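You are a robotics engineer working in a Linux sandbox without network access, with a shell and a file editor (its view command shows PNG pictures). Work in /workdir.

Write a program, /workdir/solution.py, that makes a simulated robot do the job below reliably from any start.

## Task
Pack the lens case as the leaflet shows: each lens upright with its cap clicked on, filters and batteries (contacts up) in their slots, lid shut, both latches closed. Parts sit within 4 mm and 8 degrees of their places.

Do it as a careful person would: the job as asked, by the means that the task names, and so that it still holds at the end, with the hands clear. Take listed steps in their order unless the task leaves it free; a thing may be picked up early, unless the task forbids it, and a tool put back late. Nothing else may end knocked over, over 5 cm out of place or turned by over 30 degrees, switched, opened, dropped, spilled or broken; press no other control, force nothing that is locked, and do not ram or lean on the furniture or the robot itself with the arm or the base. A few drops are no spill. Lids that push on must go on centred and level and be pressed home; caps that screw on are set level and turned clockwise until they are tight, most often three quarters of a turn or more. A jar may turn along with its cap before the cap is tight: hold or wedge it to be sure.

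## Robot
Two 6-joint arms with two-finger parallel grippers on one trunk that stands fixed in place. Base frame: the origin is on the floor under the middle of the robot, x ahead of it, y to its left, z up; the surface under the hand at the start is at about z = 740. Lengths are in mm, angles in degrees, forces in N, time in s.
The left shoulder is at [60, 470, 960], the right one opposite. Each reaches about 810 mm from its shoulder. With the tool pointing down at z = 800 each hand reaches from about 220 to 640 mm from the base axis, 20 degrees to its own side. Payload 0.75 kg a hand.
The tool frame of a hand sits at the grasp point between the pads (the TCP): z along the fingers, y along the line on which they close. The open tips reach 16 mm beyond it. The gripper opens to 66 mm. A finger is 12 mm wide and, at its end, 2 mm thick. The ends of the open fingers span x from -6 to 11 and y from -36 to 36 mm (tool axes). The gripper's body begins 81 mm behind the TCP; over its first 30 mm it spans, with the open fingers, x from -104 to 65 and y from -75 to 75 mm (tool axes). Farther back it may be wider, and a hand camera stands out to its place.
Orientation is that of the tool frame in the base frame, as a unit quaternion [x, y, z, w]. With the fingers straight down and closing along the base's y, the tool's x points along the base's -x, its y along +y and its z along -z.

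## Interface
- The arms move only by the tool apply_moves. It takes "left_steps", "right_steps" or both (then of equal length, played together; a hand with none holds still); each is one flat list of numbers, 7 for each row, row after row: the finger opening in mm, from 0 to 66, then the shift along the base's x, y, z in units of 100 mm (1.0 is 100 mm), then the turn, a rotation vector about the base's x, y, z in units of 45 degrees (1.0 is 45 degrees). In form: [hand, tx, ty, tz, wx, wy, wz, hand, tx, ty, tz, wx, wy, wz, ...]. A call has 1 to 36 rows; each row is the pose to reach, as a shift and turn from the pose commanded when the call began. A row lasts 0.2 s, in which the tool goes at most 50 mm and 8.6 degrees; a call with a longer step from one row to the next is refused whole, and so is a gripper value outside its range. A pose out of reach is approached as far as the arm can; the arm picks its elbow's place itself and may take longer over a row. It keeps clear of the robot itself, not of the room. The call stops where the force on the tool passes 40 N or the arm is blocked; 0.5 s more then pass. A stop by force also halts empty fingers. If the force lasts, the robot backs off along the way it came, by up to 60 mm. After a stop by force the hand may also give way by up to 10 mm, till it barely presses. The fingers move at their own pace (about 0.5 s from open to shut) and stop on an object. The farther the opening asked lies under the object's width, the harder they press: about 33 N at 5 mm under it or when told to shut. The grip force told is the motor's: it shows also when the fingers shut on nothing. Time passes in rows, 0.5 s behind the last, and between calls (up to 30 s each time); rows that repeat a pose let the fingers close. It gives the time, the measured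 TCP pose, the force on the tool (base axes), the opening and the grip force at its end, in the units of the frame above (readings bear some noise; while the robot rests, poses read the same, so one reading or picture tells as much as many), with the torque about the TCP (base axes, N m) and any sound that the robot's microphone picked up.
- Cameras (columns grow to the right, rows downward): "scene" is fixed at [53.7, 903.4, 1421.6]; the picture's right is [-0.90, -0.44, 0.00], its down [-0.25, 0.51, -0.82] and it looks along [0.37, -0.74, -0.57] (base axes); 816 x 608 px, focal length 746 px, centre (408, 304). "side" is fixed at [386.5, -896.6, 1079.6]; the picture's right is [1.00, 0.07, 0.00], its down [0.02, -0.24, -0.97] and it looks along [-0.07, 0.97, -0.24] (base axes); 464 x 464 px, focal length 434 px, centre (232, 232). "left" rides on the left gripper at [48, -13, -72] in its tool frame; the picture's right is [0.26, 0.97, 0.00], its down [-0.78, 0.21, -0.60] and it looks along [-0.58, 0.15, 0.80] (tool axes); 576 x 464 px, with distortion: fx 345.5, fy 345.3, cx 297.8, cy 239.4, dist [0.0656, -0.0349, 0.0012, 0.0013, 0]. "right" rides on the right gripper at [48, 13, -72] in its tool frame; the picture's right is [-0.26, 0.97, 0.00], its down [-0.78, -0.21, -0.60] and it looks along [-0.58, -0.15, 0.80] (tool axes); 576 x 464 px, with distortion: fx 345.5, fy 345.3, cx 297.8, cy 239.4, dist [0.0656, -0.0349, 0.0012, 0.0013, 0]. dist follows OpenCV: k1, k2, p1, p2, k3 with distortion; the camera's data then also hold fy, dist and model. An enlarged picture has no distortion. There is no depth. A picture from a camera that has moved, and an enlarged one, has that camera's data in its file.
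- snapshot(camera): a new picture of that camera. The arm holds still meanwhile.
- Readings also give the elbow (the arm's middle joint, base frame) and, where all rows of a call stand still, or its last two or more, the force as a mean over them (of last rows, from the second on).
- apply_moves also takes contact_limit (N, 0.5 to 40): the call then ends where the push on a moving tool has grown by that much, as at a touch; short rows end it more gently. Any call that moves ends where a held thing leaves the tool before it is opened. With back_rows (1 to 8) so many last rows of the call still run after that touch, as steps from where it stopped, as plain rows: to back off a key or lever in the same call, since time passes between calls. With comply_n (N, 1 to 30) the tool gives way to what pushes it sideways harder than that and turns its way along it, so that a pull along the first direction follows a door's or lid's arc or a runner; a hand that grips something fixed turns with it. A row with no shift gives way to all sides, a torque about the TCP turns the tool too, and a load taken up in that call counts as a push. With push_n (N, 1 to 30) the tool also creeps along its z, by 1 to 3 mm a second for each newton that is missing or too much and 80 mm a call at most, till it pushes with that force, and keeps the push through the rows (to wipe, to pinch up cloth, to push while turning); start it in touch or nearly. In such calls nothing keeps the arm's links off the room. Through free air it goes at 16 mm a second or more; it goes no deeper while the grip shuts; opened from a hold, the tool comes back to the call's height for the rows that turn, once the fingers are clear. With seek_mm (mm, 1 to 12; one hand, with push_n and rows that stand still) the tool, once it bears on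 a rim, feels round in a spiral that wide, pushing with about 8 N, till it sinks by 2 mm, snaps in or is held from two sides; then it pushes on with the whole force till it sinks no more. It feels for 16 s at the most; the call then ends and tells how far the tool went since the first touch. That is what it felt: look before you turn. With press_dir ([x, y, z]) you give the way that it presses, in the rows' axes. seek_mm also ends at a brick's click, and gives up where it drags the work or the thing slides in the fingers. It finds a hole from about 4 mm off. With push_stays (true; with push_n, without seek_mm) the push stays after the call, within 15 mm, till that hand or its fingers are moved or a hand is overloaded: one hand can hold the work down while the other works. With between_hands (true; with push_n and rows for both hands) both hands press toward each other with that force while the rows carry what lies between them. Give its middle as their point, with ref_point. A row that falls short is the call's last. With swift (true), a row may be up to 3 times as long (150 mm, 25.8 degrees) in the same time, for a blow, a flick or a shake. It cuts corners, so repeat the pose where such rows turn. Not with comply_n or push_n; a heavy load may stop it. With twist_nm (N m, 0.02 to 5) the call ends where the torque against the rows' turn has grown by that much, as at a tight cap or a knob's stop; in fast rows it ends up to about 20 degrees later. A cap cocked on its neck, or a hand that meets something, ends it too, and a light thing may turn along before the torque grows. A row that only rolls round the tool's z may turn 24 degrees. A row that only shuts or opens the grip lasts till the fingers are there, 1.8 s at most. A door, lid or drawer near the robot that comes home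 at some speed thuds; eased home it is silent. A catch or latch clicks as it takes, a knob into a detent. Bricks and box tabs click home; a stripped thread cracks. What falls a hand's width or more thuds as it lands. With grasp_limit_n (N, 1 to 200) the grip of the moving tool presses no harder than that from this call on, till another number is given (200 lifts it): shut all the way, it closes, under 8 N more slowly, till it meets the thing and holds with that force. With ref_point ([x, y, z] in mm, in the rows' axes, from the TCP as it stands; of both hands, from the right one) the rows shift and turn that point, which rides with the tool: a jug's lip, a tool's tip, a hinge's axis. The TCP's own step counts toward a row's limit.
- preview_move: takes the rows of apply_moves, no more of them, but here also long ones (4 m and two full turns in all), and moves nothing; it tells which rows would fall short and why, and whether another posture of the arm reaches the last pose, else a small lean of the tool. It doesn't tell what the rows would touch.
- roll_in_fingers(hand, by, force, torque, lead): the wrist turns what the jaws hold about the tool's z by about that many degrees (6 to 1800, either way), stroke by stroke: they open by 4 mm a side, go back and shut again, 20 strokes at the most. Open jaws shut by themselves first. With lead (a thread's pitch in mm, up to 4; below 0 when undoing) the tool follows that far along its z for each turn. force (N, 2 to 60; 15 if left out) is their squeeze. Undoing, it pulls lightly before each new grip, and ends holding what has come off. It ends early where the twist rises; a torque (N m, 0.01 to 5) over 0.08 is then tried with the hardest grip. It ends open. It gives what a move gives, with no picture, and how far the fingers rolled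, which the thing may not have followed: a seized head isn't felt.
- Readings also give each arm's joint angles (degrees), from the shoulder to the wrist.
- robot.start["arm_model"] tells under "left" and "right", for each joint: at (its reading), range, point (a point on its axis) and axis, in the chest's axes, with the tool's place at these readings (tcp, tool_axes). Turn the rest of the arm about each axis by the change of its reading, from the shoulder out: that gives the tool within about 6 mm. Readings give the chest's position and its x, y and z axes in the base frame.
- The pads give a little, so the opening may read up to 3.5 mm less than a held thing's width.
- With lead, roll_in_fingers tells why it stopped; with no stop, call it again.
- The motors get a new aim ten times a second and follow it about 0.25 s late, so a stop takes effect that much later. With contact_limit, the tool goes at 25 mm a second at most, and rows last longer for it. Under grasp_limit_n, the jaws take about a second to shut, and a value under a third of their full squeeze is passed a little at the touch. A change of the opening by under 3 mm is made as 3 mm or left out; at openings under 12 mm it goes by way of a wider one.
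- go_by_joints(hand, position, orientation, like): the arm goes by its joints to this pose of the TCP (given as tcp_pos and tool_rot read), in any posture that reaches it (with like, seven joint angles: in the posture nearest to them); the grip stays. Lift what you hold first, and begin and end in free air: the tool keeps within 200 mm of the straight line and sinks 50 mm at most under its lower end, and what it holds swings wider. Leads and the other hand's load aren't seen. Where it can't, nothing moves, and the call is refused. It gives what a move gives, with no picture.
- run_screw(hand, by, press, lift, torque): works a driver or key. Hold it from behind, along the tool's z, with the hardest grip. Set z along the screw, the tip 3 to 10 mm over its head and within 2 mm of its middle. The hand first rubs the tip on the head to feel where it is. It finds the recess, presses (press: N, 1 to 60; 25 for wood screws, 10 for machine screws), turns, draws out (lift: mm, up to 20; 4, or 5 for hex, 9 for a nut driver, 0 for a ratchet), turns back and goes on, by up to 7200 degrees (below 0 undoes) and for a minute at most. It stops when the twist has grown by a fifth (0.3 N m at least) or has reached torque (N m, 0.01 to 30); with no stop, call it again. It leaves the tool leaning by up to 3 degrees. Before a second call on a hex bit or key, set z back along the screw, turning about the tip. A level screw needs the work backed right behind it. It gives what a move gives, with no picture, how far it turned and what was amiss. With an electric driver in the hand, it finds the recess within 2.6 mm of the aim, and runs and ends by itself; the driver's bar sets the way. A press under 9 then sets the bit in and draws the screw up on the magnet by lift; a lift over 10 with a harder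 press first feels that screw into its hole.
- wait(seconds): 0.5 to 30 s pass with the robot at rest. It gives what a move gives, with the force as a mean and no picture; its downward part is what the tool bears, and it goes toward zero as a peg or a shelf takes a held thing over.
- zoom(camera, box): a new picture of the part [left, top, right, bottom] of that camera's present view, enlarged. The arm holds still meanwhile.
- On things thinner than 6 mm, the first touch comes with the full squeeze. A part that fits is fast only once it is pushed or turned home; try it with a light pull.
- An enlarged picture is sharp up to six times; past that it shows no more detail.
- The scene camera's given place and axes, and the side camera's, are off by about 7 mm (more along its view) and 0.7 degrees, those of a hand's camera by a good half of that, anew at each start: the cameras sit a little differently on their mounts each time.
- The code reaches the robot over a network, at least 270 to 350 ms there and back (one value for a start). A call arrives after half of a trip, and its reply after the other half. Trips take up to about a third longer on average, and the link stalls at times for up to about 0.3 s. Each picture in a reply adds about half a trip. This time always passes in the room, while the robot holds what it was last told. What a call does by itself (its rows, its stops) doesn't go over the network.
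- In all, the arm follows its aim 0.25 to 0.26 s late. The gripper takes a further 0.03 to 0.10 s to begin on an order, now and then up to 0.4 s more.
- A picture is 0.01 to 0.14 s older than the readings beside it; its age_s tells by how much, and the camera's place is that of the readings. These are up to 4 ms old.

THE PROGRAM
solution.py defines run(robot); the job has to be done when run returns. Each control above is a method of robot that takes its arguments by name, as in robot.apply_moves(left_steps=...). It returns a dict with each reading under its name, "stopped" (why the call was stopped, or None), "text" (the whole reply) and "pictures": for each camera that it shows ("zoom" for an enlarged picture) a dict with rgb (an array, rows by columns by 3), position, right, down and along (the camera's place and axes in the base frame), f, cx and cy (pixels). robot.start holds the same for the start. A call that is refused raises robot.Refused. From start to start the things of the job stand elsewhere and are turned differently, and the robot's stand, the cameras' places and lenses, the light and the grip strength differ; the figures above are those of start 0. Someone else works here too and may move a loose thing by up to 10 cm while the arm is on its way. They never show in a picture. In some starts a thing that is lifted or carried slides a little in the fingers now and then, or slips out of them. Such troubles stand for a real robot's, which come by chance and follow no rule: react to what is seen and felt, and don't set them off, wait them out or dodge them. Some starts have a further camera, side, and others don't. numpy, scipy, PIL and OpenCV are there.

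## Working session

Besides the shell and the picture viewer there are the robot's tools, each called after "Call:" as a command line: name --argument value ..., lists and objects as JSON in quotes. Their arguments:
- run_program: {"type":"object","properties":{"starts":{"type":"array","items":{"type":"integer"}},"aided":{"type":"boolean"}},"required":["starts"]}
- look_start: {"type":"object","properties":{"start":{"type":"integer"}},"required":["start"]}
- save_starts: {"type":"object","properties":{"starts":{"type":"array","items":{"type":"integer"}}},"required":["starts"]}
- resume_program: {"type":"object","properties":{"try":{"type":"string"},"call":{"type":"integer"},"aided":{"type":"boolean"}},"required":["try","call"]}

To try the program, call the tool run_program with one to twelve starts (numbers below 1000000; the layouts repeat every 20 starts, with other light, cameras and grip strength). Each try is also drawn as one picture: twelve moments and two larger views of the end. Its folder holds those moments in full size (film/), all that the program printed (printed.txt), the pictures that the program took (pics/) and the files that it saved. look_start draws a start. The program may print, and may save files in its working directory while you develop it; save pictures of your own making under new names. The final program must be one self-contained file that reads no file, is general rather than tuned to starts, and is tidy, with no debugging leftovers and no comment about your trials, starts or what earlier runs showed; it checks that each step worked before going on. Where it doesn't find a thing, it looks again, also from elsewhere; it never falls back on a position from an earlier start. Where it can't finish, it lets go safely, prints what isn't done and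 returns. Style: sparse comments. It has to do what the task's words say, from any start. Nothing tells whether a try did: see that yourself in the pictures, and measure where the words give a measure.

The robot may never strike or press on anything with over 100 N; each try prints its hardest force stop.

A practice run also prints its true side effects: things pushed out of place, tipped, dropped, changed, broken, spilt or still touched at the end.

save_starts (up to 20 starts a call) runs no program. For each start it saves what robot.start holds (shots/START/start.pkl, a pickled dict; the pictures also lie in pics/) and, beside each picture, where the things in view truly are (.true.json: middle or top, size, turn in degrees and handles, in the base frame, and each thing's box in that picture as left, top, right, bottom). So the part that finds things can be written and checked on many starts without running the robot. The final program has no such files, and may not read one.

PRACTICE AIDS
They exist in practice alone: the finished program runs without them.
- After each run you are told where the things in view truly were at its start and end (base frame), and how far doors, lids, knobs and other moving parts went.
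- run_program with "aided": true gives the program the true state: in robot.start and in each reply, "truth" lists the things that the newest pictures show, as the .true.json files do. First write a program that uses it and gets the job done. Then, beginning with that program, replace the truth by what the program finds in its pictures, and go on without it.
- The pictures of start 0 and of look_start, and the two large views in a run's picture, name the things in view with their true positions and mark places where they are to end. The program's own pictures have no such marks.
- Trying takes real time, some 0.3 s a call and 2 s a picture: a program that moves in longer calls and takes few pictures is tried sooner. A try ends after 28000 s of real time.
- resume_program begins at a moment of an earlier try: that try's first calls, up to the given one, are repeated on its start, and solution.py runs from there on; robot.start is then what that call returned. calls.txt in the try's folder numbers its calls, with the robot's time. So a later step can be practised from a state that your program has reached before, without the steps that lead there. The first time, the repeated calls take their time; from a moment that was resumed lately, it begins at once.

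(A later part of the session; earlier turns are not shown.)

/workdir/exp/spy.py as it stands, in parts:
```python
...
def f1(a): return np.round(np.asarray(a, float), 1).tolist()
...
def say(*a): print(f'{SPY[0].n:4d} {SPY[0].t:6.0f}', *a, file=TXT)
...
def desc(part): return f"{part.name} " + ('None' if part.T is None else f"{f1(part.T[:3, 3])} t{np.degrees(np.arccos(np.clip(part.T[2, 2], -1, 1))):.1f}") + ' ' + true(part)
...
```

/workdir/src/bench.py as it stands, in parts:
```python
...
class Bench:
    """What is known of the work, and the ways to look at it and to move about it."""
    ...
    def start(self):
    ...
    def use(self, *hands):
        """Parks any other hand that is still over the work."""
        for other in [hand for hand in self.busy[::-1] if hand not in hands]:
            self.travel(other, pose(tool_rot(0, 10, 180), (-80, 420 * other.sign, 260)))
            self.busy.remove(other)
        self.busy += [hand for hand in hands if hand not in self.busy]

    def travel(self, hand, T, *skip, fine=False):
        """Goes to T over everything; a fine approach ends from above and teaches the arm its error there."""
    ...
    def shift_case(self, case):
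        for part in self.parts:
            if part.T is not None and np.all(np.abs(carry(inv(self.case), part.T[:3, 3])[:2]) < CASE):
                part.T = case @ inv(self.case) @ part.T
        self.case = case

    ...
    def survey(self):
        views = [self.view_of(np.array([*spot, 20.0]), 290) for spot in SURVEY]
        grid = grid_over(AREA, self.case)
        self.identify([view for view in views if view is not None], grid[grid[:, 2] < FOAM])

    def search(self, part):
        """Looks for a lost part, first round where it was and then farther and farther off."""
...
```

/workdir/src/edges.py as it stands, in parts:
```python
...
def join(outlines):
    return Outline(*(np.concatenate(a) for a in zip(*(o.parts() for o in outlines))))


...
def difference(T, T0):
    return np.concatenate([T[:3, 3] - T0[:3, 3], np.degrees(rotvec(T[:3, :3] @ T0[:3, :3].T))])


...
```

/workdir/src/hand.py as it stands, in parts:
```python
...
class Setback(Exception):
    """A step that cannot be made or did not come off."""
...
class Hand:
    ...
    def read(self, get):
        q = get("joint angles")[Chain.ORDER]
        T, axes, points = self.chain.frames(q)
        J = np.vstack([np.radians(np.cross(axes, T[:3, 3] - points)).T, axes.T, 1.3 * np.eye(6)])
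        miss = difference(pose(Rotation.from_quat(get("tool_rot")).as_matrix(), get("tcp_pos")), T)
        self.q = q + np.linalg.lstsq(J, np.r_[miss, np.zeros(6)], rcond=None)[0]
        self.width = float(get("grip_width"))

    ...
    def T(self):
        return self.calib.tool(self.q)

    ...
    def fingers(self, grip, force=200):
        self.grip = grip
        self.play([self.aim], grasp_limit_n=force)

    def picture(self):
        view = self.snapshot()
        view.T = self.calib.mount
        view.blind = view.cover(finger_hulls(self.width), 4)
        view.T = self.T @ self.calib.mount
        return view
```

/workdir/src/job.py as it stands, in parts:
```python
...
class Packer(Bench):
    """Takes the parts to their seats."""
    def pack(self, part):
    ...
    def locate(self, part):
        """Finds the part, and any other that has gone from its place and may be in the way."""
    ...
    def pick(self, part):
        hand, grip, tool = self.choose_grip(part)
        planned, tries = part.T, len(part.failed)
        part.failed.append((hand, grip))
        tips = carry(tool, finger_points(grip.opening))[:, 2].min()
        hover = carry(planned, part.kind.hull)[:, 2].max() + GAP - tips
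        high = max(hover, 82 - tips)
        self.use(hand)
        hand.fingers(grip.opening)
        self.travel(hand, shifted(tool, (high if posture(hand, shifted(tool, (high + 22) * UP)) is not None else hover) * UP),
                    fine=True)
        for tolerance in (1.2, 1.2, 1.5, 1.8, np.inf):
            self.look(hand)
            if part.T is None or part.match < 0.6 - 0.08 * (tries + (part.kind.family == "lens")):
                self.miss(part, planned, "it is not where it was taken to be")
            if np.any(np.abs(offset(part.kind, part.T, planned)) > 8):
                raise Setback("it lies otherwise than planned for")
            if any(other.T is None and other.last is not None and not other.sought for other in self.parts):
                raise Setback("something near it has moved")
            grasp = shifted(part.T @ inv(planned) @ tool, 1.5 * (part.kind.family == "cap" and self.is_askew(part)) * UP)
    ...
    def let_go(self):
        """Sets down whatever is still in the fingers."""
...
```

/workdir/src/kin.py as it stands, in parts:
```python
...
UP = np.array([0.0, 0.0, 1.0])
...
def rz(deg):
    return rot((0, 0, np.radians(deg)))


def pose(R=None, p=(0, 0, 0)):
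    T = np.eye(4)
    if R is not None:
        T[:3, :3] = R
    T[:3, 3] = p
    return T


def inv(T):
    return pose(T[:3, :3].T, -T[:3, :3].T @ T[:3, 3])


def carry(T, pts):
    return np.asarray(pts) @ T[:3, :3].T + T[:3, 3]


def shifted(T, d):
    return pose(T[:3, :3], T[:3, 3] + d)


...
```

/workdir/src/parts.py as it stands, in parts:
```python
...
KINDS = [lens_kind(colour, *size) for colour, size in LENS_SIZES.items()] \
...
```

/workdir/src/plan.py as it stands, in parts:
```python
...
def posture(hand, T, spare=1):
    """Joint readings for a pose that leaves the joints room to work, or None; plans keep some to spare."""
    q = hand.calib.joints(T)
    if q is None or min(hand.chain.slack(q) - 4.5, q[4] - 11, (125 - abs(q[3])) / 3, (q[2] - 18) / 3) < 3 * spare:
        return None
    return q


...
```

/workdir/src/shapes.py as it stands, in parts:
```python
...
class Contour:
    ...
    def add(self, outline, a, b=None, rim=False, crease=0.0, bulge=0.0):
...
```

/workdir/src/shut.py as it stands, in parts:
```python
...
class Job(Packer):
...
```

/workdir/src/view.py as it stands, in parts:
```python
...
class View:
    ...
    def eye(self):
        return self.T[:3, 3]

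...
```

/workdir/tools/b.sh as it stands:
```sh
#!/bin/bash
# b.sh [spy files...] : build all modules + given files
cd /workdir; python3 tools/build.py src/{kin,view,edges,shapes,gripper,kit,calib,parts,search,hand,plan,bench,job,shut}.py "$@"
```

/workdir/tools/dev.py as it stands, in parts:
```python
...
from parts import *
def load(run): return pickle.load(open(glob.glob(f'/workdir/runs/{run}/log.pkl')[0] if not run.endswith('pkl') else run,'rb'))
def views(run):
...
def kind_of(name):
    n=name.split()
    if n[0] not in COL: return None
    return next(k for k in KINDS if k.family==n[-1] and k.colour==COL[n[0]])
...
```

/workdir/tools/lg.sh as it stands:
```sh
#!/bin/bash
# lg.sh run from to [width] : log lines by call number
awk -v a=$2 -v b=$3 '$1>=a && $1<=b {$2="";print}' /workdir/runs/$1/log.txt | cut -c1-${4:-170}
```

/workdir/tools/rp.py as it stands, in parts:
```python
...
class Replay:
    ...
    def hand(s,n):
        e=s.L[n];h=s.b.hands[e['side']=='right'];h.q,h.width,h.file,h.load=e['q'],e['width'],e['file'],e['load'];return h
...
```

```bash
cd /workdir; bash tools/lg.sh 031_start46 311 392 170 | grep -v "hop\|travel\|plan" | head -64
```

```text
311  look l 202 d0.4/0.1 case[-0.1, 0.1, -0.0] af0.89/0.2/0.5
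311  confirm e0.91 off [1.3, -0.3, 1.3] amber filter [-50.6, 113.1, 32.8] t0.1 true [-51.0, 113.0, 33.0] t0
311  DONE amber filter [-50.6, 113.1, 32.8] t0.1 true [-51.0, 113.0, 33.0] t0
311  PACK blue filter [-75.0, -315.4, 26.5] t0.2 true [-75.0, -315.0, 27.0] t0
311  pick blue filter [-75.0, -315.4, 26.5] t0.2 true [-75.0, -315.0, 27.0] t0
313  fingers 64 -> 64.1 at [-79.9, -423.2, 259.5]
315  look r 134 d0.1/0.1 case[-0.1, 0.1, -0.0] bf0.81/0.6/0.7 gf0.76/0.5/0.7
317  look r 99 d0.2/0.0 case[-0.1, 0.1, -0.0] bf0.68/0.7/0.7 gf0.73/0.4/0.2
319  look r 98 d0.2/0.1 case[-0.1, 0.1, -0.0] bf0.76/0.6/0.7 gf0.74/0.4/0.3
321  fingers 0 -> 49.0 at [-74.6, -306.1, 49.6]
323  look r 120 d0.4/0.0 case[-0.1, 0.1, -0.0] bf0.68/0.5/0.7 bf0.61/0.4/0.7 bf0.22/0.1/0.7 gf0.78/0.5/0.7 w49.0 n22 m0.80 blue filter [-74.5, -316.3, 82.3] t6.7 true [-7
323  put at [-75.0, -265.0, 27.0] [0.0, -0.0, 1.0] depth 12
325  look r 93 d0.2/0.1 case[-0.1, 0.1, -0.0] bf0.88/0.7/0.7 gf0.65/0.5/0.7 w49.0 n2 m0.88 blue filter [-74.4, -264.6, 53.7] t0.5 true [-74.0, -262.0, 48.0] t7
327  look r 80 d0.2/0.0 case[-0.1, 0.1, -0.0] bf0.74/0.6/0.6 bf0.13/-0.1/0.6 bf0.41/0.7/0.6 gf0.67/0.5/0.7 w49.0 n22 m0.86 blue filter [-74.0, -266.5, 37.9] t0.1 true [-7
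329  look r 87 d0.3/0.0 case[-0.1, 0.1, -0.0] bf0.83/0.7/0.7 bf0.18/0.3/0.7 bf0.66/0.6/0.7 gf0.63/0.6/0.7 w49.0 n22 m0.83 blue filter [-75.5, -264.4, 43.7] t0.1 true [-75
330  SEEK [-75.5, -255.6, 62.0]
331  !! the right tool went since the first touch: [7.9, -12.7, -14.4] | stopped in row 3 (right hand): it sank and bears again, or is held from two sides; the commanded 
332  sought [-66.8, -268.7, 48.1]
334  press [-0.0, -0.0, -2.5] off [1.8, 2.4, 4.5] force [0.8, 1.3, 1.5]
334  SEEK [-65.0, -266.2, 55.5]
335  !! the right tool went since the first touch: [-0.4, -1.5, -17.4] | stopped in row 3 (right hand): it sank and bears again, or is held from two sides; the commanded 
336  sought [-65.0, -267.4, 30.9]
337  fingers 64 -> 64.1 at [-64.5, -266.8, 31.9]
339  look r 125 d0.4/0.0 case[-0.1, 0.1, -0.0] bf0.09/0.3/0.4 gf0.75/0.5/0.7
339  confirm e0.09 off [0.9, -0.2, 0.9] blue filter None true [-65.0, -263.0, 17.0] t90
339  search blue filter None true [-65.0, -263.0, 17.0] t90 [ -75. -265. 27.]
342  look r 285 d0.1/0.0 case[-0.0, -0.1, 0.0]
342  identify blue filter [-64.6, -262.5, 17.3] t90.0 true [-65.0, -263.0, 17.0] t90
344  look r 189 d0.3/0.1 case[-0.2, 0.0, -0.0] gf0.74/0.5/0.6
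344  pick blue filter [-64.8, -262.5, 17.4] t90.0 true [-65.0, -263.0, 17.0] t90
345  fingers 64 -> 64.1 at [3.6, -251.2, 128.7]
347  look r 106 d0.2/0.1 case[-0.2, 0.0, -0.0] bf0.93/0.7/1.0 gf0.59/0.5/0.7
349  look r 43 d0.2/0.1 case[-0.2, 0.0, -0.0] bf0.84/0.7/1.0
351  fingers 0 -> 49.1 at [-64.8, -285.1, 28.4]
353  look r 63 d0.2/0.1 case[-0.2, 0.0, -0.0] bf0.87/0.7/0.8 gf0.73/0.1/0.5 w49.1 n2 m0.87 blue filter [-64.8, -262.5, 65.8] t90.0 true [-65.0, -263.0, 66.0] t90
353  put at [-75.0, -315.0, 27.0] [-1.0, 0.0, 0.0] depth 12
356  look r 76 d0.4/0.1 case[-0.2, 0.0, -0.0] bf0.80/0.7/0.8 bf0.73/0.7/0.8 bf0.52/0.7/0.8 w49.1 n22 m0.80 blue filter [-74.7, -314.7, 53.1] t90.1 true [-75.0, -315.0, 53
358  look r 74 d0.3/0.0 case[-0.2, 0.0, -0.0] bf0.85/0.7/0.8 w49.1 n2 m0.85 blue filter [-74.0, -314.5, 44.0] t90.1 true [-74.0, -315.0, 44.0] t0
360  look r 78 d0.5/0.1 case[-0.2, 0.0, -0.0] bf0.78/0.8/0.8 bf0.43/0.8/0.8 bf0.40/0.7/0.8 w49.1 n22 m0.78 blue filter [-74.3, -316.3, 43.6] t89.8 true [-74.0, -317.0, 44
362  look r 71 d0.7/0.1 case[-0.2, 0.0, -0.0] bf0.84/0.7/0.8 bf0.45/0.8/0.8 bf0.36/0.7/0.8 w49.1 n22 m0.84 blue filter [-75.9, -315.0, 44.2] t89.9 true [-76.0, -316.0, 44
364  look r 73 d0.3/0.1 case[-0.2, 0.0, -0.0] bf0.79/0.7/0.8 bf0.43/0.7/0.8 bf0.34/0.7/0.8 w49.1 n22 m0.79 blue filter [-74.9, -315.3, 41.6] t89.8 true [-75.0, -316.0, 42
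367  press [-0.0, -0.0, -2.5] off [-0.4, -0.1, 0.1] force [3.9, 2.9, 1.7]
368  fingers 64 -> 64.1 at [-76.1, -326.5, 49.6]
370  look r 124 d0.3/0.2 case[0.0, -0.0, -0.0] bf0.83/0.7/0.6 gf0.82/0.4/0.7
370  confirm e0.91 off [1.2, -0.4, 2.6] blue filter [-74.9, -314.9, 26.8] t89.9 true [-75.0, -315.0, 27.0] t0
370  pick blue filter [-74.9, -314.9, 26.8] t89.9 true [-75.0, -315.0, 27.0] t0
371  fingers 64 -> 64.1 at [-75.5, -326.1, 93.2]
373  look r 136 d0.3/0.1 case[0.0, -0.0, -0.0] bf0.88/0.6/0.7 gf0.80/0.5/0.7
375  look r 100 d0.7/0.1 case[0.0, -0.0, -0.0] bf0.80/0.6/0.7 gf0.76/0.4/0.3
377  fingers 0 -> 49.3 at [-73.9, -306.0, 50.6]
379  look r 125 d0.9/0.1 case[0.0, -0.0, -0.0] bf0.88/0.4/0.7 gf0.80/0.5/0.7 w49.3 n2 m0.88 blue filter [-73.1, -314.2, 76.4] t90.2 true [-74.0, -314.0, 78.0] t1
379  put at [-50.0, 70.0, 33.0] [1.0, -0.0, -0.0] depth 32.0
382  look r 127 d0.1/0.1 case[-0.1, 0.0, 0.0] bf0.71/0.7/0.7 bf0.47/0.5/0.7 bf0.76/0.7/0.7 bf0.42/0.2/0.7 w49.2 n21 m0.71 blue filter [-50.0, 69.7, 83.0] t89.9 true [-49.
384  look r 112 d0.2/0.0 case[-0.1, 0.2, 0.0] bf0.73/0.7/0.7 bf0.53/0.5/0.7 bf0.72/0.7/0.7 bf0.40/0.2/0.7 w49.2 n21 m0.73 blue filter [-50.0, 70.0, 71.2] t90.1 true [-49.
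387  press [-0.0, -0.0, -2.5] off [0.5, -0.3, -1.6] force [-3.2, -4.2, 4.1]
388  fingers 64 -> 64.1 at [-49.5, 60.4, 55.6]
390  look r 111 d0.1/0.0 case[-0.3, 0.3, 0.1] bf0.59/0.7/0.5
390  confirm e0.83 off [0.7, -2.9, 1.0] blue filter [-50.4, 69.6, 30.1] t90.9 true [-49.0, 69.0, 33.0] t0
390  DONE blue filter [-50.4, 69.6, 30.1] t90.9 true [-49.0, 69.0, 33.0] t0
390  PACK grey filter [-74.8, -214.2, 26.4] t0.6 true [-75.0, -215.0, 27.0] t0
390  pick grey filter [-74.8, -214.2, 26.4] t0.6 true [-75.0, -215.0, 27.0] t0
391  fingers 64 -> 64.1 at [-49.0, 60.3, 93.7]
```

```bash
cd /workdir; python3 - <<'E'
p='src/job.py';s=open(p).read()
old='''        high = max(hover, 82 - tips)
        self.use(hand)
        hand.fingers(grip.opening)
        self.travel(hand, shifted(tool, (high if posture(hand, shifted(tool, (high + 22) * UP)) is not None else hover) * UP),
                    fine=True)
'''
new='''        lookouts = [shifted(tool, height * UP) for height in np.linspace(hover, max(hover, 82 - tips), 5)]
        lookouts[1:] = [T for T in lookouts[1:] if posture(hand, shifted(T, 22 * UP)) is not None and hand.shows(T, planned[:3, 3])]
        self.use(hand)
        hand.fingers(grip.opening)
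        self.travel(hand, lookouts[-1], fine=True)
'''
assert old in s
s=s.replace(old,new);open(p,'w').write(s)
p='src/hand.py';s=open(p).read()
old='''    def picture(self):
'''
new='''    def shows(self, T, point):
        """Whether a point is in the camera's picture with the tool at T."""
        p = carry(inv(T @ self.calib.mount), point)
        return np.all(np.abs(p[:2]) < p[2] * np.array([0.78, 0.64]))

    def picture(self):
'''
s=s.replace(old,new);open(p,'w').write(s)
E
cat > tmp/t9.py <<'E'
exec(open('/workdir/tools/rp.py').read())
import re
# how far off-axis was the part at the first look of each pick, and did that look pass?
rows=[]
for d in sorted(glob.glob('/workdir/runs/03[01]_*')):
    run=os.path.basename(d);log=load(run);L={e['n']:e for e in log if e['kind']=='look'}
    lines=open(d+'/log.txt').read().split('\n')
    for i,l in enumerate(lines):
        m=re.match(r'\s*\d+\s+\d+\s+pick (.*?) \[(.*?)\]',l)
        if not m: continue
        p=np.array([float(x) for x in m.group(2).split(',')])
        for j in range(i+1,min(i+9,len(lines))):
            if ' look ' in lines[j]:
                e=L[int(lines[j].split()[0])];P=carry(inv(e['T']),p)
                rows.append((abs(P[1]/P[2]),abs(P[0]/P[2]),m.group(1),run,'SETBACK' in lines[j+1]));break
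rows.sort(reverse=True)
print(len(rows))
for r in rows[:24]: print('%.2f %.2f'%r[:2],*r[2:])
E
python3 tmp/t9.py; cat exp/skew.py
```

```text
356
0.84 0.15 blue cap 031_start67 True
0.84 0.11 battery 031_start67 False
0.84 0.11 blue lens 031_start67 False
0.83 0.17 blue cap 031_start67 True
0.83 0.16 blue cap 031_start67 True
0.83 0.16 blue cap 031_start67 False
0.79 0.10 green cap 030_start41 False
0.79 0.15 green cap 031_start49 False
0.78 0.17 green cap 030_start52 False
0.75 0.10 green cap 030_start50 False
0.75 0.08 green cap 030_start42 False
0.73 0.09 blue cap 031_start58 False
0.72 0.08 blue cap 031_start46 False
0.71 0.08 battery 031_start46 False
0.70 0.08 green cap 030_start51 False
0.70 0.11 blue lens 030_start41 False
0.67 0.10 green cap 030_start56 False
0.67 0.09 green cap 030_start44 False
0.66 0.08 green cap 031_start53 False
0.65 0.10 blue lens 031_start65 False
0.64 0.07 blue lens 031_start64 True
0.64 0.09 green cap 031_start64 False
0.64 0.13 red lens 031_start49 False
0.63 0.08 blue lens 030_start45 False
SKEWED = {}
plain_seats = Bench.seats
def seats(self, part):
    places = plain_seats(self, part)
    if part.kind.family == 'cap' and self.carried is part and SKEWED.setdefault(part, 0) == 0:
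        r = np.random.default_rng(int(part.kind.half[0] * 10 + 1000 * self.hands[0].given[0, 3] + abs(1000 * self.hands[0].calib.mount[0, 3])))
        a = r.uniform(0, 6.28); d = r.uniform(2, 4.5 if part.kind.colour == 'red' else 7)
        places = [Place(shifted(p.T, (d * np.cos(a), d * np.sin(a), 1.5))) for p in places]
    return places
Bench.seats = seats
plain_release = Packer.release
def release(self, hand):
    if self.carried is not None and np.all(np.abs(self.carried.T[:2, 3]) < CASE): SKEWED[self.carried] = 1
    plain_release(self, hand)
Packer.release = release
plain_pack = Packer.pack
def pack(self, part):
    if part.kind.family == 'filter': raise RuntimeError('stop')
    plain_pack(self, part)
Packer.pack = pack
```

```bash
cd /workdir; sed -i 's/np.array(\[0.78, 0.64\])/np.array([0.8, 0.72])/' src/hand.py
cat > exp/moved.py <<'E'
def do(self):
    self.start(); self.survey()
    P = self.parts
    r = np.random.default_rng(int(abs(1000 * self.hands[0].calib.mount[0, 3])))
    def shove(d, turn):
        a = r.uniform(0, 6.28)
        self.shift_case(pose(rz(turn), (0.3 * d * np.cos(a), d * np.sign(np.sin(a)), 0)) @ self.case)
        say('SHOVED', f1(difference(self.case, np.eye(4))))
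    shove(70, r.uniform(-8, 8))
    self.pack(P[0])
    shove(35, r.uniform(-5, 5))
    self.pack(P[1])
    self.pick(P[3]); say('LETGO 1'); self.let_go(); say(desc(P[3]))
    self.locate(P[6]); self.onward = {}
    seats = Bench.seats
    self.pick(P[4]); say('LETGO 2')
    put = Packer.put
    def bad(s, p): raise Setback('forced')
    Packer.put = bad
    self.let_go(); say(desc(P[4]))
    Packer.put = put
    self.pick(P[8]); say('LETGO 3'); self.let_go(); say(desc(P[8]))
    self.pick(P[11]); say('LETGO 4')
    raise RuntimeError('forced end')
def guarded(self):
    try: return do(self)
    except Exception: say(traceback.format_exc()); raise
Job.do = guarded
E
bash tools/b.sh exp/spy.py exp/moved.py
```

```text
(no output)
```

Call:
run_program --starts '[62,63,69]' --aided true

```text
start 62: the program ran to its end; ended at 370 s after 151 calls; force stops 4, the hardest at 40 N; side effects: none; picture: runs/032_start62/film.png
truly, at the start (base frame, mm): wide lens middle [293.0, 234.0, 776.0], turned 47.0 degrees; normal lens middle [313.0, 399.0, 779.0], turned -170.0 degrees; portrait lens middle [416.0, 224.0, 782.0], turned -16.0 degrees; long lens middle [425.0, 345.0, 785.0], turned -90.0 degrees; amber filter middle [330.0, -245.0, 778.0], turned -90.0 degrees; daylight filter middle [330.0, -295.0, 778.0], turned -90.0 degrees; dense filter middle [330.0, -195.0, 778.0], turned -90.0 degrees; camera battery middle [502.0, 371.0, 779.0], turned 161.0 degrees; camera battery middle [331.0, 317.0, 779.0], turned -132.0 degrees; wide lens cap middle [544.0, -366.0, 756.0], turned 66.0 degrees; normal lens cap middle [407.0, -189.0, 756.0], turned -75.0 degrees; portrait lens cap middle [573.0, -190.0, 756.0], turned 158.0 degrees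; long lens cap middle [444.0, -327.0, 756.0], turned -147.0 degrees; left case latch middle [287.0, 105.0, 780.0], turned to 75.0 degrees (shut 0.0, open 75.0); right case latch middle [287.0, -65.0, 780.0], turned to 75.0 degrees (shut 0.0, open 75.0); lens case middle [399.0, 20.0, 773.0], turned -90.0 degrees
truly, at the end (base frame, mm): wide lens middle [353.0, 230.0, 776.0], turned 79.0 degrees; normal lens middle [314.0, 399.0, 779.0], turned -170.0 degrees; portrait lens middle [424.0, 228.0, 782.0], turned -14.0 degrees; long lens middle [426.0, 345.0, 785.0], turned -90.0 degrees; amber filter middle [330.0, -245.0, 778.0], turned -90.0 degrees; daylight filter middle [330.0, -295.0, 778.0], turned -90.0 degrees; dense filter middle [330.0, -195.0, 778.0], turned -90.0 degrees; camera battery middle [503.0, 371.0, 779.0], turned 161.0 degrees; camera battery middle [332.0, 317.0, 779.0], turned -132.0 degrees; wide lens cap middle [544.0, -366.0, 756.0], turned 66.0 degrees; normal lens cap middle [407.0, -189.0, 756.0], turned -75.0 degrees; portrait lens cap middle [574.0, -190.0, 755.0], turned 159.0 degrees; long lens cap middle [444.0, -327.0, 756.0], turned -147.0 degrees; left case latch middle [287.0, 105.0, 780.0], turned to 75.0 degrees (shut 0.0, open 75.0); right case latch middle [287.0, -65.0, 780.0], turned to 75.0 degrees (shut 0.0, open 75.0); white lead middle [640.0, -276.0, 743.0]
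truly, parts that move: left case latch turns from 0 (shut) to 75 (open) degrees: 75 at the start, 75 to 75 on the way, 75 at the end; right case latch turns from 0 (shut) to 75 (open) degrees: 75 at the start, 75 to 75 on the way, 75 at the end; lens case lid turns from 0 (shut) to 100 (open) degrees: 100 at the start, 100 to 100 on the way, 100 at the end
Not done: stopped in row 14 (left hand): the force on the tool passed its limit at 40 N (the readings are from after the stop); the commanded pose is now the measured one; the lid and the latches are open

start 63: the program ran to its end; ended at 664 s after 280 calls; force stops 0; side effects: none; picture: runs/032_start63/film.png
truly, at the start (base frame, mm): wide lens middle [425.0, 245.0, 776.0], turned -90.0 degrees; normal lens middle [528.0, 388.0, 779.0], turned 26.0 degrees; portrait lens middle [504.0, 213.0, 782.0], turned 6.0 degrees; long lens middle [442.0, 393.0, 785.0], turned -23.0 degrees; amber filter middle [330.0, -245.0, 778.0], turned -90.0 degrees; daylight filter middle [330.0, -295.0, 778.0], turned -90.0 degrees; dense filter middle [330.0, -195.0, 778.0], turned -90.0 degrees; camera battery middle [293.0, 380.0, 779.0], turned 167.0 degrees; camera battery middle [373.0, 259.0, 779.0], turned 0.0 degrees; wide lens cap middle [347.0, -372.0, 756.0], turned -110.0 degrees; normal lens cap middle [442.0, -175.0, 756.0], turned 34.0 degrees; portrait lens cap middle [525.0, -205.0, 756.0], turned -90.0 degrees; long lens cap middle [504.0, -300.0, 756.0], turned 5.0 degrees; left case latch middle [287.0, 105.0, 780.0], turned to 75.0 degrees (shut 0.0, open 75.0); right case latch middle [287.0, -65.0, 780.0], turned to 75.0 degrees (shut 0.0, open 75.0); lens case lid middle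 [552.0, 20.0, 882.0], turned to 100.0 degrees (shut 0.0, open 100.0)
truly, at the end (base frame, mm): wide lens middle [439.0, 120.0, 784.0], turned 150.0 degrees; normal lens middle [439.0, 59.0, 787.0], turned 140.0 degrees; portrait lens middle [505.0, 213.0, 782.0], turned 6.0 degrees; long lens middle [496.0, 347.0, 785.0], turned -23.0 degrees; amber filter middle [331.0, -245.0, 778.0], turned -90.0 degrees; daylight filter middle [331.0, -295.0, 778.0], turned -90.0 degrees; dense filter middle [331.0, -195.0, 778.0], turned -90.0 degrees; camera battery middle [294.0, 380.0, 779.0], turned 167.0 degrees; camera battery middle [374.0, 259.0, 779.0], turned 0.0 degrees; wide lens cap middle [348.0, -372.0, 756.0], turned -110.0 degrees; normal lens cap middle [443.0, -175.0, 756.0], turned 34.0 degrees; portrait lens cap middle [526.0, -205.0, 756.0], turned -90.0 degrees; long lens cap middle [505.0, -300.0, 756.0], turned 5.0 degrees; left case latch middle [292.0, 105.0, 780.0], turned to 75.0 degrees (shut 0.0, open 75.0); leaflet middle [692.0, 393.0, 873.0], turned -87.0 degrees; right case latch middle [291.0, -65.0, 780.0], turned to 75.0 degrees (shut 0.0, open 75.0)
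truly, parts that move: left case latch turns from 0 (shut) to 75 (open) degrees: 75 at the start, 75 to 75 on the way, 75 at the end; right case latch turns from 0 (shut) to 75 (open) degrees: 75 at the start, 75 to 75 on the way, 75 at the end; lens case lid turns from 0 (shut) to 100 (open) degrees: 100 at the start, 100 to 100 on the way, 100 at the end
Not done: its seat is not ready; the lid and the latches are open

start 69: the program ran to its end; ended at 685 s after 237 calls; force stops 0; side effects: none; picture: runs/032_start69/film.png
truly, at the start (base frame, mm): wide lens middle [425.0, 245.0, 776.0], turned -90.0 degrees; normal lens middle [561.0, 358.0, 779.0], turned -167.0 degrees; portrait lens middle [535.0, 275.0, 782.0], turned -131.0 degrees; long lens middle [398.0, 340.0, 785.0], turned -76.0 degrees; amber filter middle [330.0, -245.0, 778.0], turned -90.0 degrees; daylight filter middle [330.0, -295.0, 778.0], turned -90.0 degrees; dense filter middle [330.0, -195.0, 778.0], turned -90.0 degrees; camera battery middle [363.0, 259.0, 779.0], turned 134.0 degrees; camera battery middle [492.0, 371.0, 779.0], turned 42.0 degrees; wide lens cap middle [506.0, -364.0, 756.0], turned 81.0 degrees; normal lens cap middle [436.0, -176.0, 756.0], turned 93.0 degrees; portrait lens cap middle [537.0, -157.0, 756.0], turned 85.0 degrees; long lens cap middle [378.0, -342.0, 756.0], turned -180.0 degrees; left case latch middle [287.0, 105.0, 780.0], turned to 75.0 degrees (shut 0.0, open 75.0); lens case middle [399.0, 20.0, 773.0], turned -90.0 degrees; lens case lid middle [552.0, 20.0, 882.0], turned to 100.0 degrees (shut 0.0, open 100.0)
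truly, at the end (base frame, mm): wide lens middle [432.0, 123.0, 784.0], turned 96.0 degrees; normal lens middle [317.0, 304.0, 779.0], turned -107.0 degrees; portrait lens middle [535.0, 275.0, 782.0], turned -131.0 degrees; long lens middle [398.0, 340.0, 785.0], turned -76.0 degrees; amber filter middle [330.0, -245.0, 778.0], turned -90.0 degrees; daylight filter middle [330.0, -295.0, 778.0], turned -90.0 degrees; dense filter middle [330.0, -195.0, 778.0], turned -90.0 degrees; camera battery middle [363.0, 259.0, 779.0], turned 134.0 degrees; camera battery middle [492.0, 371.0, 779.0], turned 42.0 degrees; wide lens cap middle [506.0, -364.0, 756.0], turned 81.0 degrees; normal lens cap middle [436.0, -176.0, 756.0], turned 93.0 degrees; portrait lens cap middle [537.0, -157.0, 756.0], turned 85.0 degrees; long lens cap middle [378.0, -342.0, 756.0], turned -180.0 degrees; left case latch middle [287.0, 105.0, 780.0], turned to 75.0 degrees (shut 0.0, open 75.0); right case latch middle [287.0, -65.0, 780.0], turned to 75.0 degrees (shut 0.0, open 75.0); white lead middle [640.0, -276.0, 743.0]
truly, parts that move: left case latch turns from 0 (shut) to 75 (open) degrees: 75 at the start, 75 to 75 on the way, 75 at the end; lens case lid turns from 0 (shut) to 100 (open) degrees: 100 at the start, 100 to 100 on the way, 100 at the end; right case latch turns from 0 (shut) to 75 (open) degrees: 75 at the start, 75 to 75 on the way, 75 at the end
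Not done: it does not go in; the lid and the latches are open
```

```bash
cd /workdir; for s in 62 63 69; do echo == $s; awk '/SHOVED/{f=1} f' runs/032_start$s/log.txt | grep -v "hop\|plan\|fingers\|travel\|^ *File\|^    [a-z^]" | cut -c1-5,12-150 | head -26; done
```

```text
== 62
  40  SHOVED [-1.4, 69.9, -0.0, -0.0, -0.0, 7.7]
  40  PACK green lens [-111.6, 214.3, 25.0] t0.4 true [-112.0, 214.0, 25.0] t0
  40   pick green lens [-111.6, 214.3, 25.0] t0.4 true [-112.0, 214.0, 25.0] t0
  44      look l 0 d0.0/0.0 case[-1.4, 69.9, 7.7] gl0.81/0.5/1.0 yl0.72/0.5/0.7 b0.91/0.7/0.8 
  46      look l 0 d0.0/0.0 case[-1.4, 69.9, 7.7] gl0.77/0.4/1.0 yl0.68/0.5/0.3 b0.90/0.6/0.6 
  50      look l 0 d0.0/0.0 case[-1.4, 69.9, 7.7] gl0.71/0.3/0.8 yl0.71/0.5/0.4 b0.91/0.7/1.0 w42.4 n24 m0.71 green lens [-110.8, 212.5, 75.3] t
  50   put at [12.5, 175.8, 33.0] [-0.0, 0.0, 1.0] depth 32.0
  52      look l 0 d0.0/0.0 case[-1.4, 69.9, 7.7] gl0.78/0.0/0.8 gl0.66/0.1/0.9 gl0.75/0.1/0.8 yl0.82/0.2/0.6 w42.4 n22 m0.78 green lens [13.0, 
  56      look l 282 d0.5/0.2 case[0.0, 0.1, 0.0] gl0.65/-0.0/0.8 gl0.66/0.0/0.9 gl0.60/-0.0/0.8 w42.6 n22 m0.65 green lens [16.0, 168.5, 116.1]
  56   put at [12.5, 175.8, 33.0] [-0.0, 0.0, 1.0] depth 32.0
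  59      look l 146 d0.7/0.2 case[-0.1, 0.0, -0.0] gl0.72/0.2/0.8 rl0.79/0.6/0.6 w42.4 n25 m0.72 green lens [14.4, 173.4, 87.0] t0.8 true [14.0
  63      look l 177 d0.2/0.1 case[-0.1, 0.1, -0.0] gl0.54/0.4/0.8 yl0.03/-0.1/0.7 rl0.79/0.6/0.7 w42.4 n24 m0.72 green lens [14.4, 167.0, 115.6
  63   put at [12.5, 175.8, 33.0] [-0.0, 0.0, 1.0] depth 32.0
  66      look l 201 d0.5/0.2 case[-0.1, 0.2, 0.0] gl0.80/0.3/0.8 gl0.82/0.3/0.8 gl0.60/0.2/0.9 gl0.80/0.3/0.9 w42.4 n21 m0.80 green lens [14.1,
  70      look l 262 d0.3/0.2 case[-0.1, 0.2, 0.0] gl0.71/0.2/0.8 gl0.74/0.1/0.8 gl0.69/0.1/0.9 gl0.27/0.2/0.8 w42.4 n21 m0.71 green lens [12.5,
  70   put at [12.5, 175.8, 33.0] [-0.0, 0.0, 1.0] depth 32.0
  72      look l 200 d0.1/0.1 case[-0.1, 0.3, 0.0] gl0.76/0.1/0.8 gl0.74/0.1/0.8 gl0.69/0.1/0.9 gl0.29/0.1/0.8 w42.4 n21 m0.76 green lens [13.0,
  76      look l 263 d0.2/0.1 case[-0.2, 0.2, 0.0] gl0.12/0.2/0.8 gl0.58/0.1/0.8 gl0.78/0.1/0.8 gl0.12/0.2/0.8 w42.6 n21 m0.78 green lens [15.7,
  76   put at [12.5, 175.8, 33.0] [-0.0, 0.0, 1.0] depth 32.0
  79      look l 140 d0.4/0.1 case[-0.1, -0.0, -0.0] gl0.64/0.3/0.9 rl0.77/0.6/0.6 b0.87/0.6/0.2 w42.4 n24 m0.71 green lens [13.6, 170.7, 87.9] 
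  83      look l 154 d0.2/0.0 case[-0.2, 0.0, -0.0] gl0.38/0.3/0.8 gl0.72/0.4/0.8 rl0.80/0.6/0.8 w42.6 n23 m0.71 green lens [14.2, 167.1, 112.6]
  83   put at [12.5, 175.8, 33.0] [-0.0, 0.0, 1.0] depth 32.0
  86      look l 194 d0.4/0.1 case[-0.1, 0.2, 0.0] gl0.76/0.1/0.8 gl0.31/0.1/0.8 gl0.56/0.1/0.8 gl0.24/0.2/0.8 w42.4 n21 m0.76 green lens [14.1,
  90      look l 252 d0.2/0.1 case[-0.1, 0.2, 0.0] gl0.17/0.1/0.8 gl0.12/-0.0/0.8 gl0.18/0.1/0.9 gl0.26/-0.0/0.8 w42.8 n60 m0.48 green lens [17.
  90   put at [12.5, 175.8, 33.0] [-0.0, 0.0, 1.0] depth 32.0
  93      look l 145 d0.3/0.1 case[-0.1, 0.0, -0.1] gl0.52/0.3/0.8 rl0.76/0.6/0.7 b0.84/0.7/0.8 w42.4 n24 m0.65 green lens [15.4, 170.3, 87.8] t
== 63
  40  SHOVED [4.9, 69.9, -0.0, -0.0, -0.0, 7.4]
  40  PACK green lens [20.1, 225.2, 24.9] t0.2 true [20.0, 225.0, 25.0] t0
  40   pick green lens [20.1, 225.2, 24.9] t0.2 true [20.0, 225.0, 25.0] t0
  40   SETBACK ('no hand can bring it to its seat', ['pack', 'pick', 'choose_grip'])
  43      look r 176 d0.2/0.0 case[4.9, 69.9, 7.4]  
  43   search green lens None true [20.0, 225.0, 25.0] t0 [ 20.05658743 225.15710578  24.91591559]
  46      look l 339 d0.4/0.0 case[0.0, 0.2, 0.0] b0.89/0.7/1.0 
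  46    identify green lens [20.2, 224.9, 25.0] t0.2 true [20.0, 225.0, 25.0] t0
  48      look l 226 d0.5/0.1 case[0.0, 0.2, 0.0] bl0.69/0.0/0.5 yl0.74/0.4/0.7 rl0.69/0.4/0.7 b0.96/0.4/1.0 
  48   pick green lens [20.2, 224.9, 25.2] t0.3 true [20.0, 225.0, 25.0] t0
  51      look l 120 d0.4/0.1 case[0.0, 0.2, 0.0] gl0.67/0.4/1.0 yl0.82/0.5/0.8 b0.85/0.0/0.2 
  53      look l 99 d0.2/0.0 case[0.0, 0.2, 0.0] gl0.63/0.4/1.0 yl0.70/0.5/0.7 b0.86/0.0/0.3 
  55      look l 98 d0.2/0.1 case[0.0, 0.2, 0.0] gl0.61/0.3/1.0 yl0.73/0.5/0.8 
  59      look l 84 d0.3/0.1 case[0.0, 0.2, 0.0] gl0.64/0.4/0.8 yl0.77/0.2/0.4 w43.1 n24 m0.64 green lens [20.1, 224.5, 75.0] t0.1 true [20.0, 2
  59   put at [28.0, 103.2, 33.0] [-0.0, -0.0, 1.0] depth 32.0
  62      look l 103 d0.3/0.0 case[-0.1, 0.2, -0.0] gl0.66/0.0/0.9 gl0.23/0.0/0.9 gl0.35/0.1/0.8 w43.1 n22 m0.66 green lens [27.4, 103.4, 81.9] 
  64      look l 122 d0.2/0.1 case[-0.1, 0.4, 0.0] gl0.64/-0.0/0.8 gl0.35/0.1/0.8 gl0.21/0.0/0.9 gl0.40/0.1/0.8 w43.1 n21 m0.64 green lens [27.9
  66      look l 119 d0.2/0.0 case[-0.1, 0.4, 0.0] gl0.67/0.0/0.8 gl0.34/0.1/0.8 gl0.24/0.0/0.9 gl0.24/-0.0/0.9 w43.1 n21 m0.67 green lens [27.6
  69     press [-0.0, -0.0, -2.5] off [0.8, 0.1, 0.2] force [1.9, -2.7, 7.0]
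  72      look l 157 d0.2/0.0 case[-0.0, 0.4, 0.0] gl0.77/0.1/0.8 
  72   confirm e0.80 off [0.1, -0.4, 0.7] green lens [28.1, 103.4, 33.0] t0.0 true [28.0, 103.0, 33.0] t0
  72  DONE green lens [28.1, 103.4, 33.0] t0.0 true [28.0, 103.0, 33.0] t0
  72  SHOVED [-10.5, 35.4, 0.0, 0.0, -0.0, -3.2]
  72  PACK blue lens [123.0, 367.7, 27.9] t0.1 true [123.0, 368.0, 28.0] t0
  72   pick blue lens [123.0, 367.7, 27.9] t0.1 true [123.0, 368.0, 28.0] t0
  76      look l 5 d0.0/0.0 case[-10.5, 35.4, -3.2] bl0.73/0.6/0.7 rl0.64/0.3/0.5 
== 69
  40  SHOVED [21.0, -70.1, -0.0, 0.0, -0.0, -1.4]
  40  PACK green lens [20.0, 225.1, 25.0] t0.0 true [20.0, 225.0, 25.0] t0
  40   pick green lens [20.0, 225.1, 25.0] t0.0 true [20.0, 225.0, 25.0] t0
  44      look l 123 d0.3/0.1 case[21.0, -70.1, -1.4] gl0.72/0.5/1.0 bl0.82/0.0/0.3 yl0.80/0.6/1.0 rl0.72/0.0/0.5 
  46      look l 102 d0.3/0.0 case[21.0, -70.1, -1.4] gl0.69/0.5/1.0 bl0.83/0.0/0.2 yl0.75/0.6/1.0 rl0.80/0.0/0.3 
  50      look l 82 d0.6/0.1 case[21.0, -70.1, -1.4] gl0.63/0.2/0.8 yl0.77/0.4/0.9 rl0.68/0.0/0.5 b0.92/0.0/0.3 w42.8 n25 m0.63 green lens [19.9
  50   put at [51.5, 32.1, 33.0] [-0.0, -0.0, 1.0] depth 32.0
  53      look l 188 d0.3/0.1 case[-0.1, -0.2, -0.0] gl0.70/-0.0/0.8 gl0.36/-0.1/0.8 gl0.42/0.1/0.8 w42.8 n22 m0.70 green lens [50.5, 30.9, 80.7
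  53   SETBACK ('its seat has moved', ['pack', 'put'])
  56      look l 205 d0.1/0.0 case[-0.1, 0.1, -0.0] gl0.75/-0.1/0.8 gl0.44/-0.0/0.8 gl0.38/-0.0/0.8 gl0.42/0.0/0.8 w42.8 n21 m0.75 green lens [5
  56   put at [28.0, 103.1, 33.0] [0.0, -0.0, 1.0] depth 32.0
  58      look l 149 d0.4/0.0 case[-0.2, 0.2, -0.0] gl0.75/0.1/0.8 gl0.36/-0.0/0.8 gl0.34/0.0/0.8 w42.8 n22 m0.75 green lens [26.8, 102.4, 80.3]
  60      look l 172 d0.3/0.0 case[-0.2, 0.2, -0.0] gl0.74/0.0/0.8 gl0.41/0.0/0.9 gl0.31/0.1/0.8 w42.8 n22 m0.74 green lens [27.2, 103.2, 71.1] 
  63     press [-0.0, -0.0, -2.5] off [-0.6, -0.1, 0.2] force [-1.1, 0.0, 5.8]
  66      look l 192 d0.3/0.0 case[-0.2, 0.2, -0.0] gl0.77/-0.0/0.8 
  66   confirm e0.77 off [1.1, -0.1, 1.8] green lens [27.0, 103.2, 33.0] t0.1 true [27.0, 103.0, 33.0] t0
  66  DONE green lens [27.0, 103.2, 33.0] t0.1 true [27.0, 103.0, 33.0] t0
  66  SHOVED [-5.1, -34.8, 0.0, 0.0, 0.0, 1.3]
  66  PACK blue lens [155.8, 337.9, 28.0] t0.1 true [156.0, 338.0, 28.0] t0
  66   pick blue lens [155.8, 337.9, 28.0] t0.1 true [156.0, 338.0, 28.0] t0
  70      look l 11 d0.0/0.0 case[-5.1, -34.8, 1.3] bl0.67/0.5/0.9 b0.86/0.6/0.5 
  72      look l 12 d0.0/0.0 case[-5.1, -34.8, 1.3] bl0.70/0.5/1.0 b0.87/0.6/0.4 
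  76      look l 13 d0.0/0.0 case[-5.1, -34.8, 1.3] bl0.68/0.5/0.9 bl0.36/0.3/0.8 bl0.28/0.3/0.8 b0.87/0.5/0.5 w47.5 n22 m0.68 blue lens [155.4,
  76   put at [22.0, 6.8, 36.0] [0.0, -0.0, 1.0] depth 32.0
  78      look l 0 d0.0/0.0 case[-5.1, -34.8, 1.3] bl0.72/0.0/0.9 bl0.45/0.0/0.8 bl0.20/-0.1/0.9 bl0.24/0.0/0.8 w47.5 n21 m0.72 blue lens [22.1,
  80      look l 0 d0.0/0.0 case[-5.1, -34.8, 1.3] bl0.71/0.0/0.9 bl0.41/-0.0/0.8 bl0.20/-0.1/0.8 bl0.26/-0.0/0.8 w47.5 n21 m0.71 blue lens [23.
```

```bash
cd /workdir; cat > tmp/t10.py <<'E'
exec(open('/workdir/tools/rp.py').read())
import collections
ev=[];n=0
for d in sorted(glob.glob('/workdir/runs/02[5-8]_*')+glob.glob('/workdir/runs/03[01]_*')):
    if not os.path.exists(d+'/log.pkl'): continue
    run=os.path.basename(d);log=load(run);n+=1;first={};done=set();held=set();bat=[]
    for e in log:
        if e['kind']=='look' and e['carried'] is not None: held.add(e['carried'])
        for t in (e.get('r') or {}).get('truth',[]):
            name=t['name']
            if 'centre' not in t or 'latch' in name or 'lid' in name or name in done: continue
            c=np.array(t['centre'],float);k=kind_of(name) if 'size' in t else None
            if k is not None and k.family=='battery':
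                if 11 in held or 12 in held: continue
                if all(np.linalg.norm(c-b)>12 for b in bat):
                    bat.append(c)
                    if len(bat)>2: ev.append((run,name,e['n'],0));done.add(name)
                continue
            if k is not None and KINDS.index(k) in held: continue
            first.setdefault(name,c)
            if np.linalg.norm((c-first[name])[:2])>12: ev.append((run,name,e['n'],round(np.linalg.norm(c-first[name]))));done.add(name)
print(n,len(ev),collections.Counter(e[1].split()[-1] for e in ev))
print(' '.join(f"{e[0][:3]}/{e[0][9:]}:{e[1].split()[-1]}@{e[2]}:{e[3]}" for e in ev))
# look scores while hovering over seats
import re
sc=[]
for d in sorted(glob.glob('/workdir/runs/03[01]_*')):
    cur=None
    for l in open(d+'/log.txt'):
        m=re.search(r'put at \[(.*?)\]',l)
        if m:
            p=[float(x) for x in m.group(1).split(',')];cur=[] if abs(p[1])<140 else None
        elif cur is not None and ' look ' in l: cur.append(float(l.split()[4]))
        elif cur is not None and ('press' in l or 'SEEK' in l or 'SETBACK' in l): sc.append((max(cur,default=-1),min(cur,default=-1),p));cur=None
sc.sort(key=lambda s:s[1]);print(len(sc),sc[:8])
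E
python3 tmp/t10.py
```

```text
66 194 Counter({'plug': 108, 'battery': 65, 'lens': 12, 'cap': 7, 'case': 1, 'filter': 1})
025/0:plug@35:42 025/0:battery@752:0 025/0:plug@1067:42 025/0:plug@1079:42 025/1:plug@24:42 025/1:plug@35:42 025/1:battery@509:0 025/11:plug@24:42 025/11:plug@35:42 025/11:lens@72:80 025/11:battery@425:0 025/13:plug@31:42 025/13:cap@598:75 025/13:case@796:13 025/13:plug@916:42 025/13:battery@1080:0 025/16:plug@31:42 025/16:battery@705:0 025/17:plug@35:42 025/17:plug@39:42 025/17:battery@476:0 025/2:plug@99:42 025/2:plug@111:42 025/2:plug@111:42 025/2:battery@1208:0 025/4:plug@35:42 025/4:plug@45:42 025/4:plug@67:42 025/5:cap@291:97 025/5:plug@472:42 025/5:battery@952:0 025/6:lens@39:58 025/6:plug@163:42 025/6:battery@508:0 025/7:plug@184:42 025/7:battery@665:0 025/7:cap@824:18 025/7:plug@869:42 025/8:plug@35:42 025/8:battery@557:0 026/0:plug@37:42 026/0:lens@60:86 026/0:battery@401:0 026/10:plug@26:42 026/10:plug@216:42 026/10:cap@218:92 026/10:battery@402:0 026/12:plug@37:42 026/12:lens@103:79 026/12:battery@368:0 026/13:lens@159:97 026/13:plug@310:42 026/13:battery@455:0 026/14:plug@27:42 026/14:plug@37:42 026/14:battery@420:0 026/15:lens@41:73 026/15:plug@231:42 026/15:battery@422:0 026/18:plug@26:42 026/18:plug@231:42 026/18:battery@435:0 026/19:plug@26:42 026/19:plug@37:42 026/19:battery@382:0 026/2:plug@213:42 026/2:battery@392:0 026/4:plug@37:42 026/4:battery@398:0 026/5:plug@237:42 026/5:battery@345:0 026/7:plug@236:42 026/7:battery@459:0 027/0:plug@37:42 027/0:battery@332:0 027/14:plug@27:42 027/14:plug@37:42 027/14:battery@386:0 027/21:plug@26:42 027/21:plug@37:42 027/21:battery@375:0 027/23:plug@26:42 027/23:plug@33:42 027/23:lens@123:62 027/23:battery@497:0 027/26:plug@143:42 027/26:battery@411:0 027/28:plug@26:42 027/28:plug@37:42 027/28:battery@371:0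 027/29:plug@219:42 027/29:cap@251:76 027/29:battery@375:0 027/31:plug@37:42 027/31:plug@64:42 027/31:battery@368:0 027/36:plug@287:42 027/36:battery@428:0 027/37:plug@26:42 027/37:plug@37:42 027/37:battery@383:0 027/4:plug@37:42 027/4:battery@423:0 027/7:plug@542:42 027/7:battery@735:0 027/7:plug@880:42 028/25:plug@62:42 028/25:plug@290:42 028/25:battery@405:0 028/27:plug@43:42 028/27:plug@270:42 028/27:battery@465:0 028/33:plug@33:42 028/33:battery@349:0 028/38:plug@72:42 028/38:plug@192:42 028/38:battery@394:0 028/47:plug@43:42 028/47:plug@211:42 028/47:battery@391:0 028/7:plug@210:42 028/7:battery@384:0 030/40:plug@37:42 030/40:battery@338:0 030/41:plug@26:42 030/41:plug@37:42 030/41:battery@336:0 030/42:plug@26:42 030/42:lens@109:64 030/42:plug@201:42 030/42:battery@333:0 030/44:plug@37:42 030/44:battery@330:0 030/45:plug@65:42 030/45:plug@224:42 030/45:battery@333:0 030/48:plug@26:42 030/48:plug@37:42 030/48:battery@339:0 030/50:plug@26:42 030/50:lens@84:80 030/50:plug@207:42 030/50:battery@339:0 030/51:plug@26:42 030/51:plug@37:42 030/51:battery@343:0 030/52:plug@37:42 030/52:cap@137:59 030/52:battery@348:0 030/56:lens@148:68 030/56:plug@250:42 030/56:battery@404:0 030/57:plug@38:42 030/57:plug@49:42 030/57:filter@333:31 030/57:battery@413:0 030/59:plug@26:42 030/59:plug@37:42 030/59:battery@369:0 031/43:plug@36:42 031/43:battery@337:0 031/46:plug@26:42 031/46:plug@123:42 031/46:battery@423:0 031/49:plug@37:42 031/49:lens@106:85 031/49:battery@361:0 031/53:plug@43:42 031/53:plug@195:42 031/53:battery@329:0 031/54:plug@27:42 031/54:plug@37:42 031/54:battery@356:0 031/55:plug@188:42 031/55:battery@331:0 031/58:plug@26:42 031/58:plug@182:42 031/58:battery@369:0 031/60:plug@26:42 031/60:plug@37:42 031/60:cap@225:66 031/60:battery@337:0 031/61:plug@26:42 031/61:plug@37:42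 031/61:battery@355:0 031/64:plug@37:42 031/64:lens@102:86 031/64:battery@394:0 031/65:plug@63:42 031/65:plug@234:42 031/65:battery@338:0 031/67:plug@43:42 031/67:plug@259:42 031/67:battery@429:0
322 [(32.0, 2.0, [29.7, -26.2, 74.2]), (26.0, 16.0, [27.7, -27.1, 39.0]), (34.0, 22.0, [28.1, -27.1, 39.0]), (28.0, 23.0, [-50.6, -100.1, 36.0]), (26.0, 23.0, [27.9, -100.5, 42.0]), (31.0, 26.0, [27.8, 41.3, 36.0]), (38.0, 27.0, [28.0, -100.6, 42.0]), (40.0, 27.0, [28.0, -26.9, 39.0])]
```

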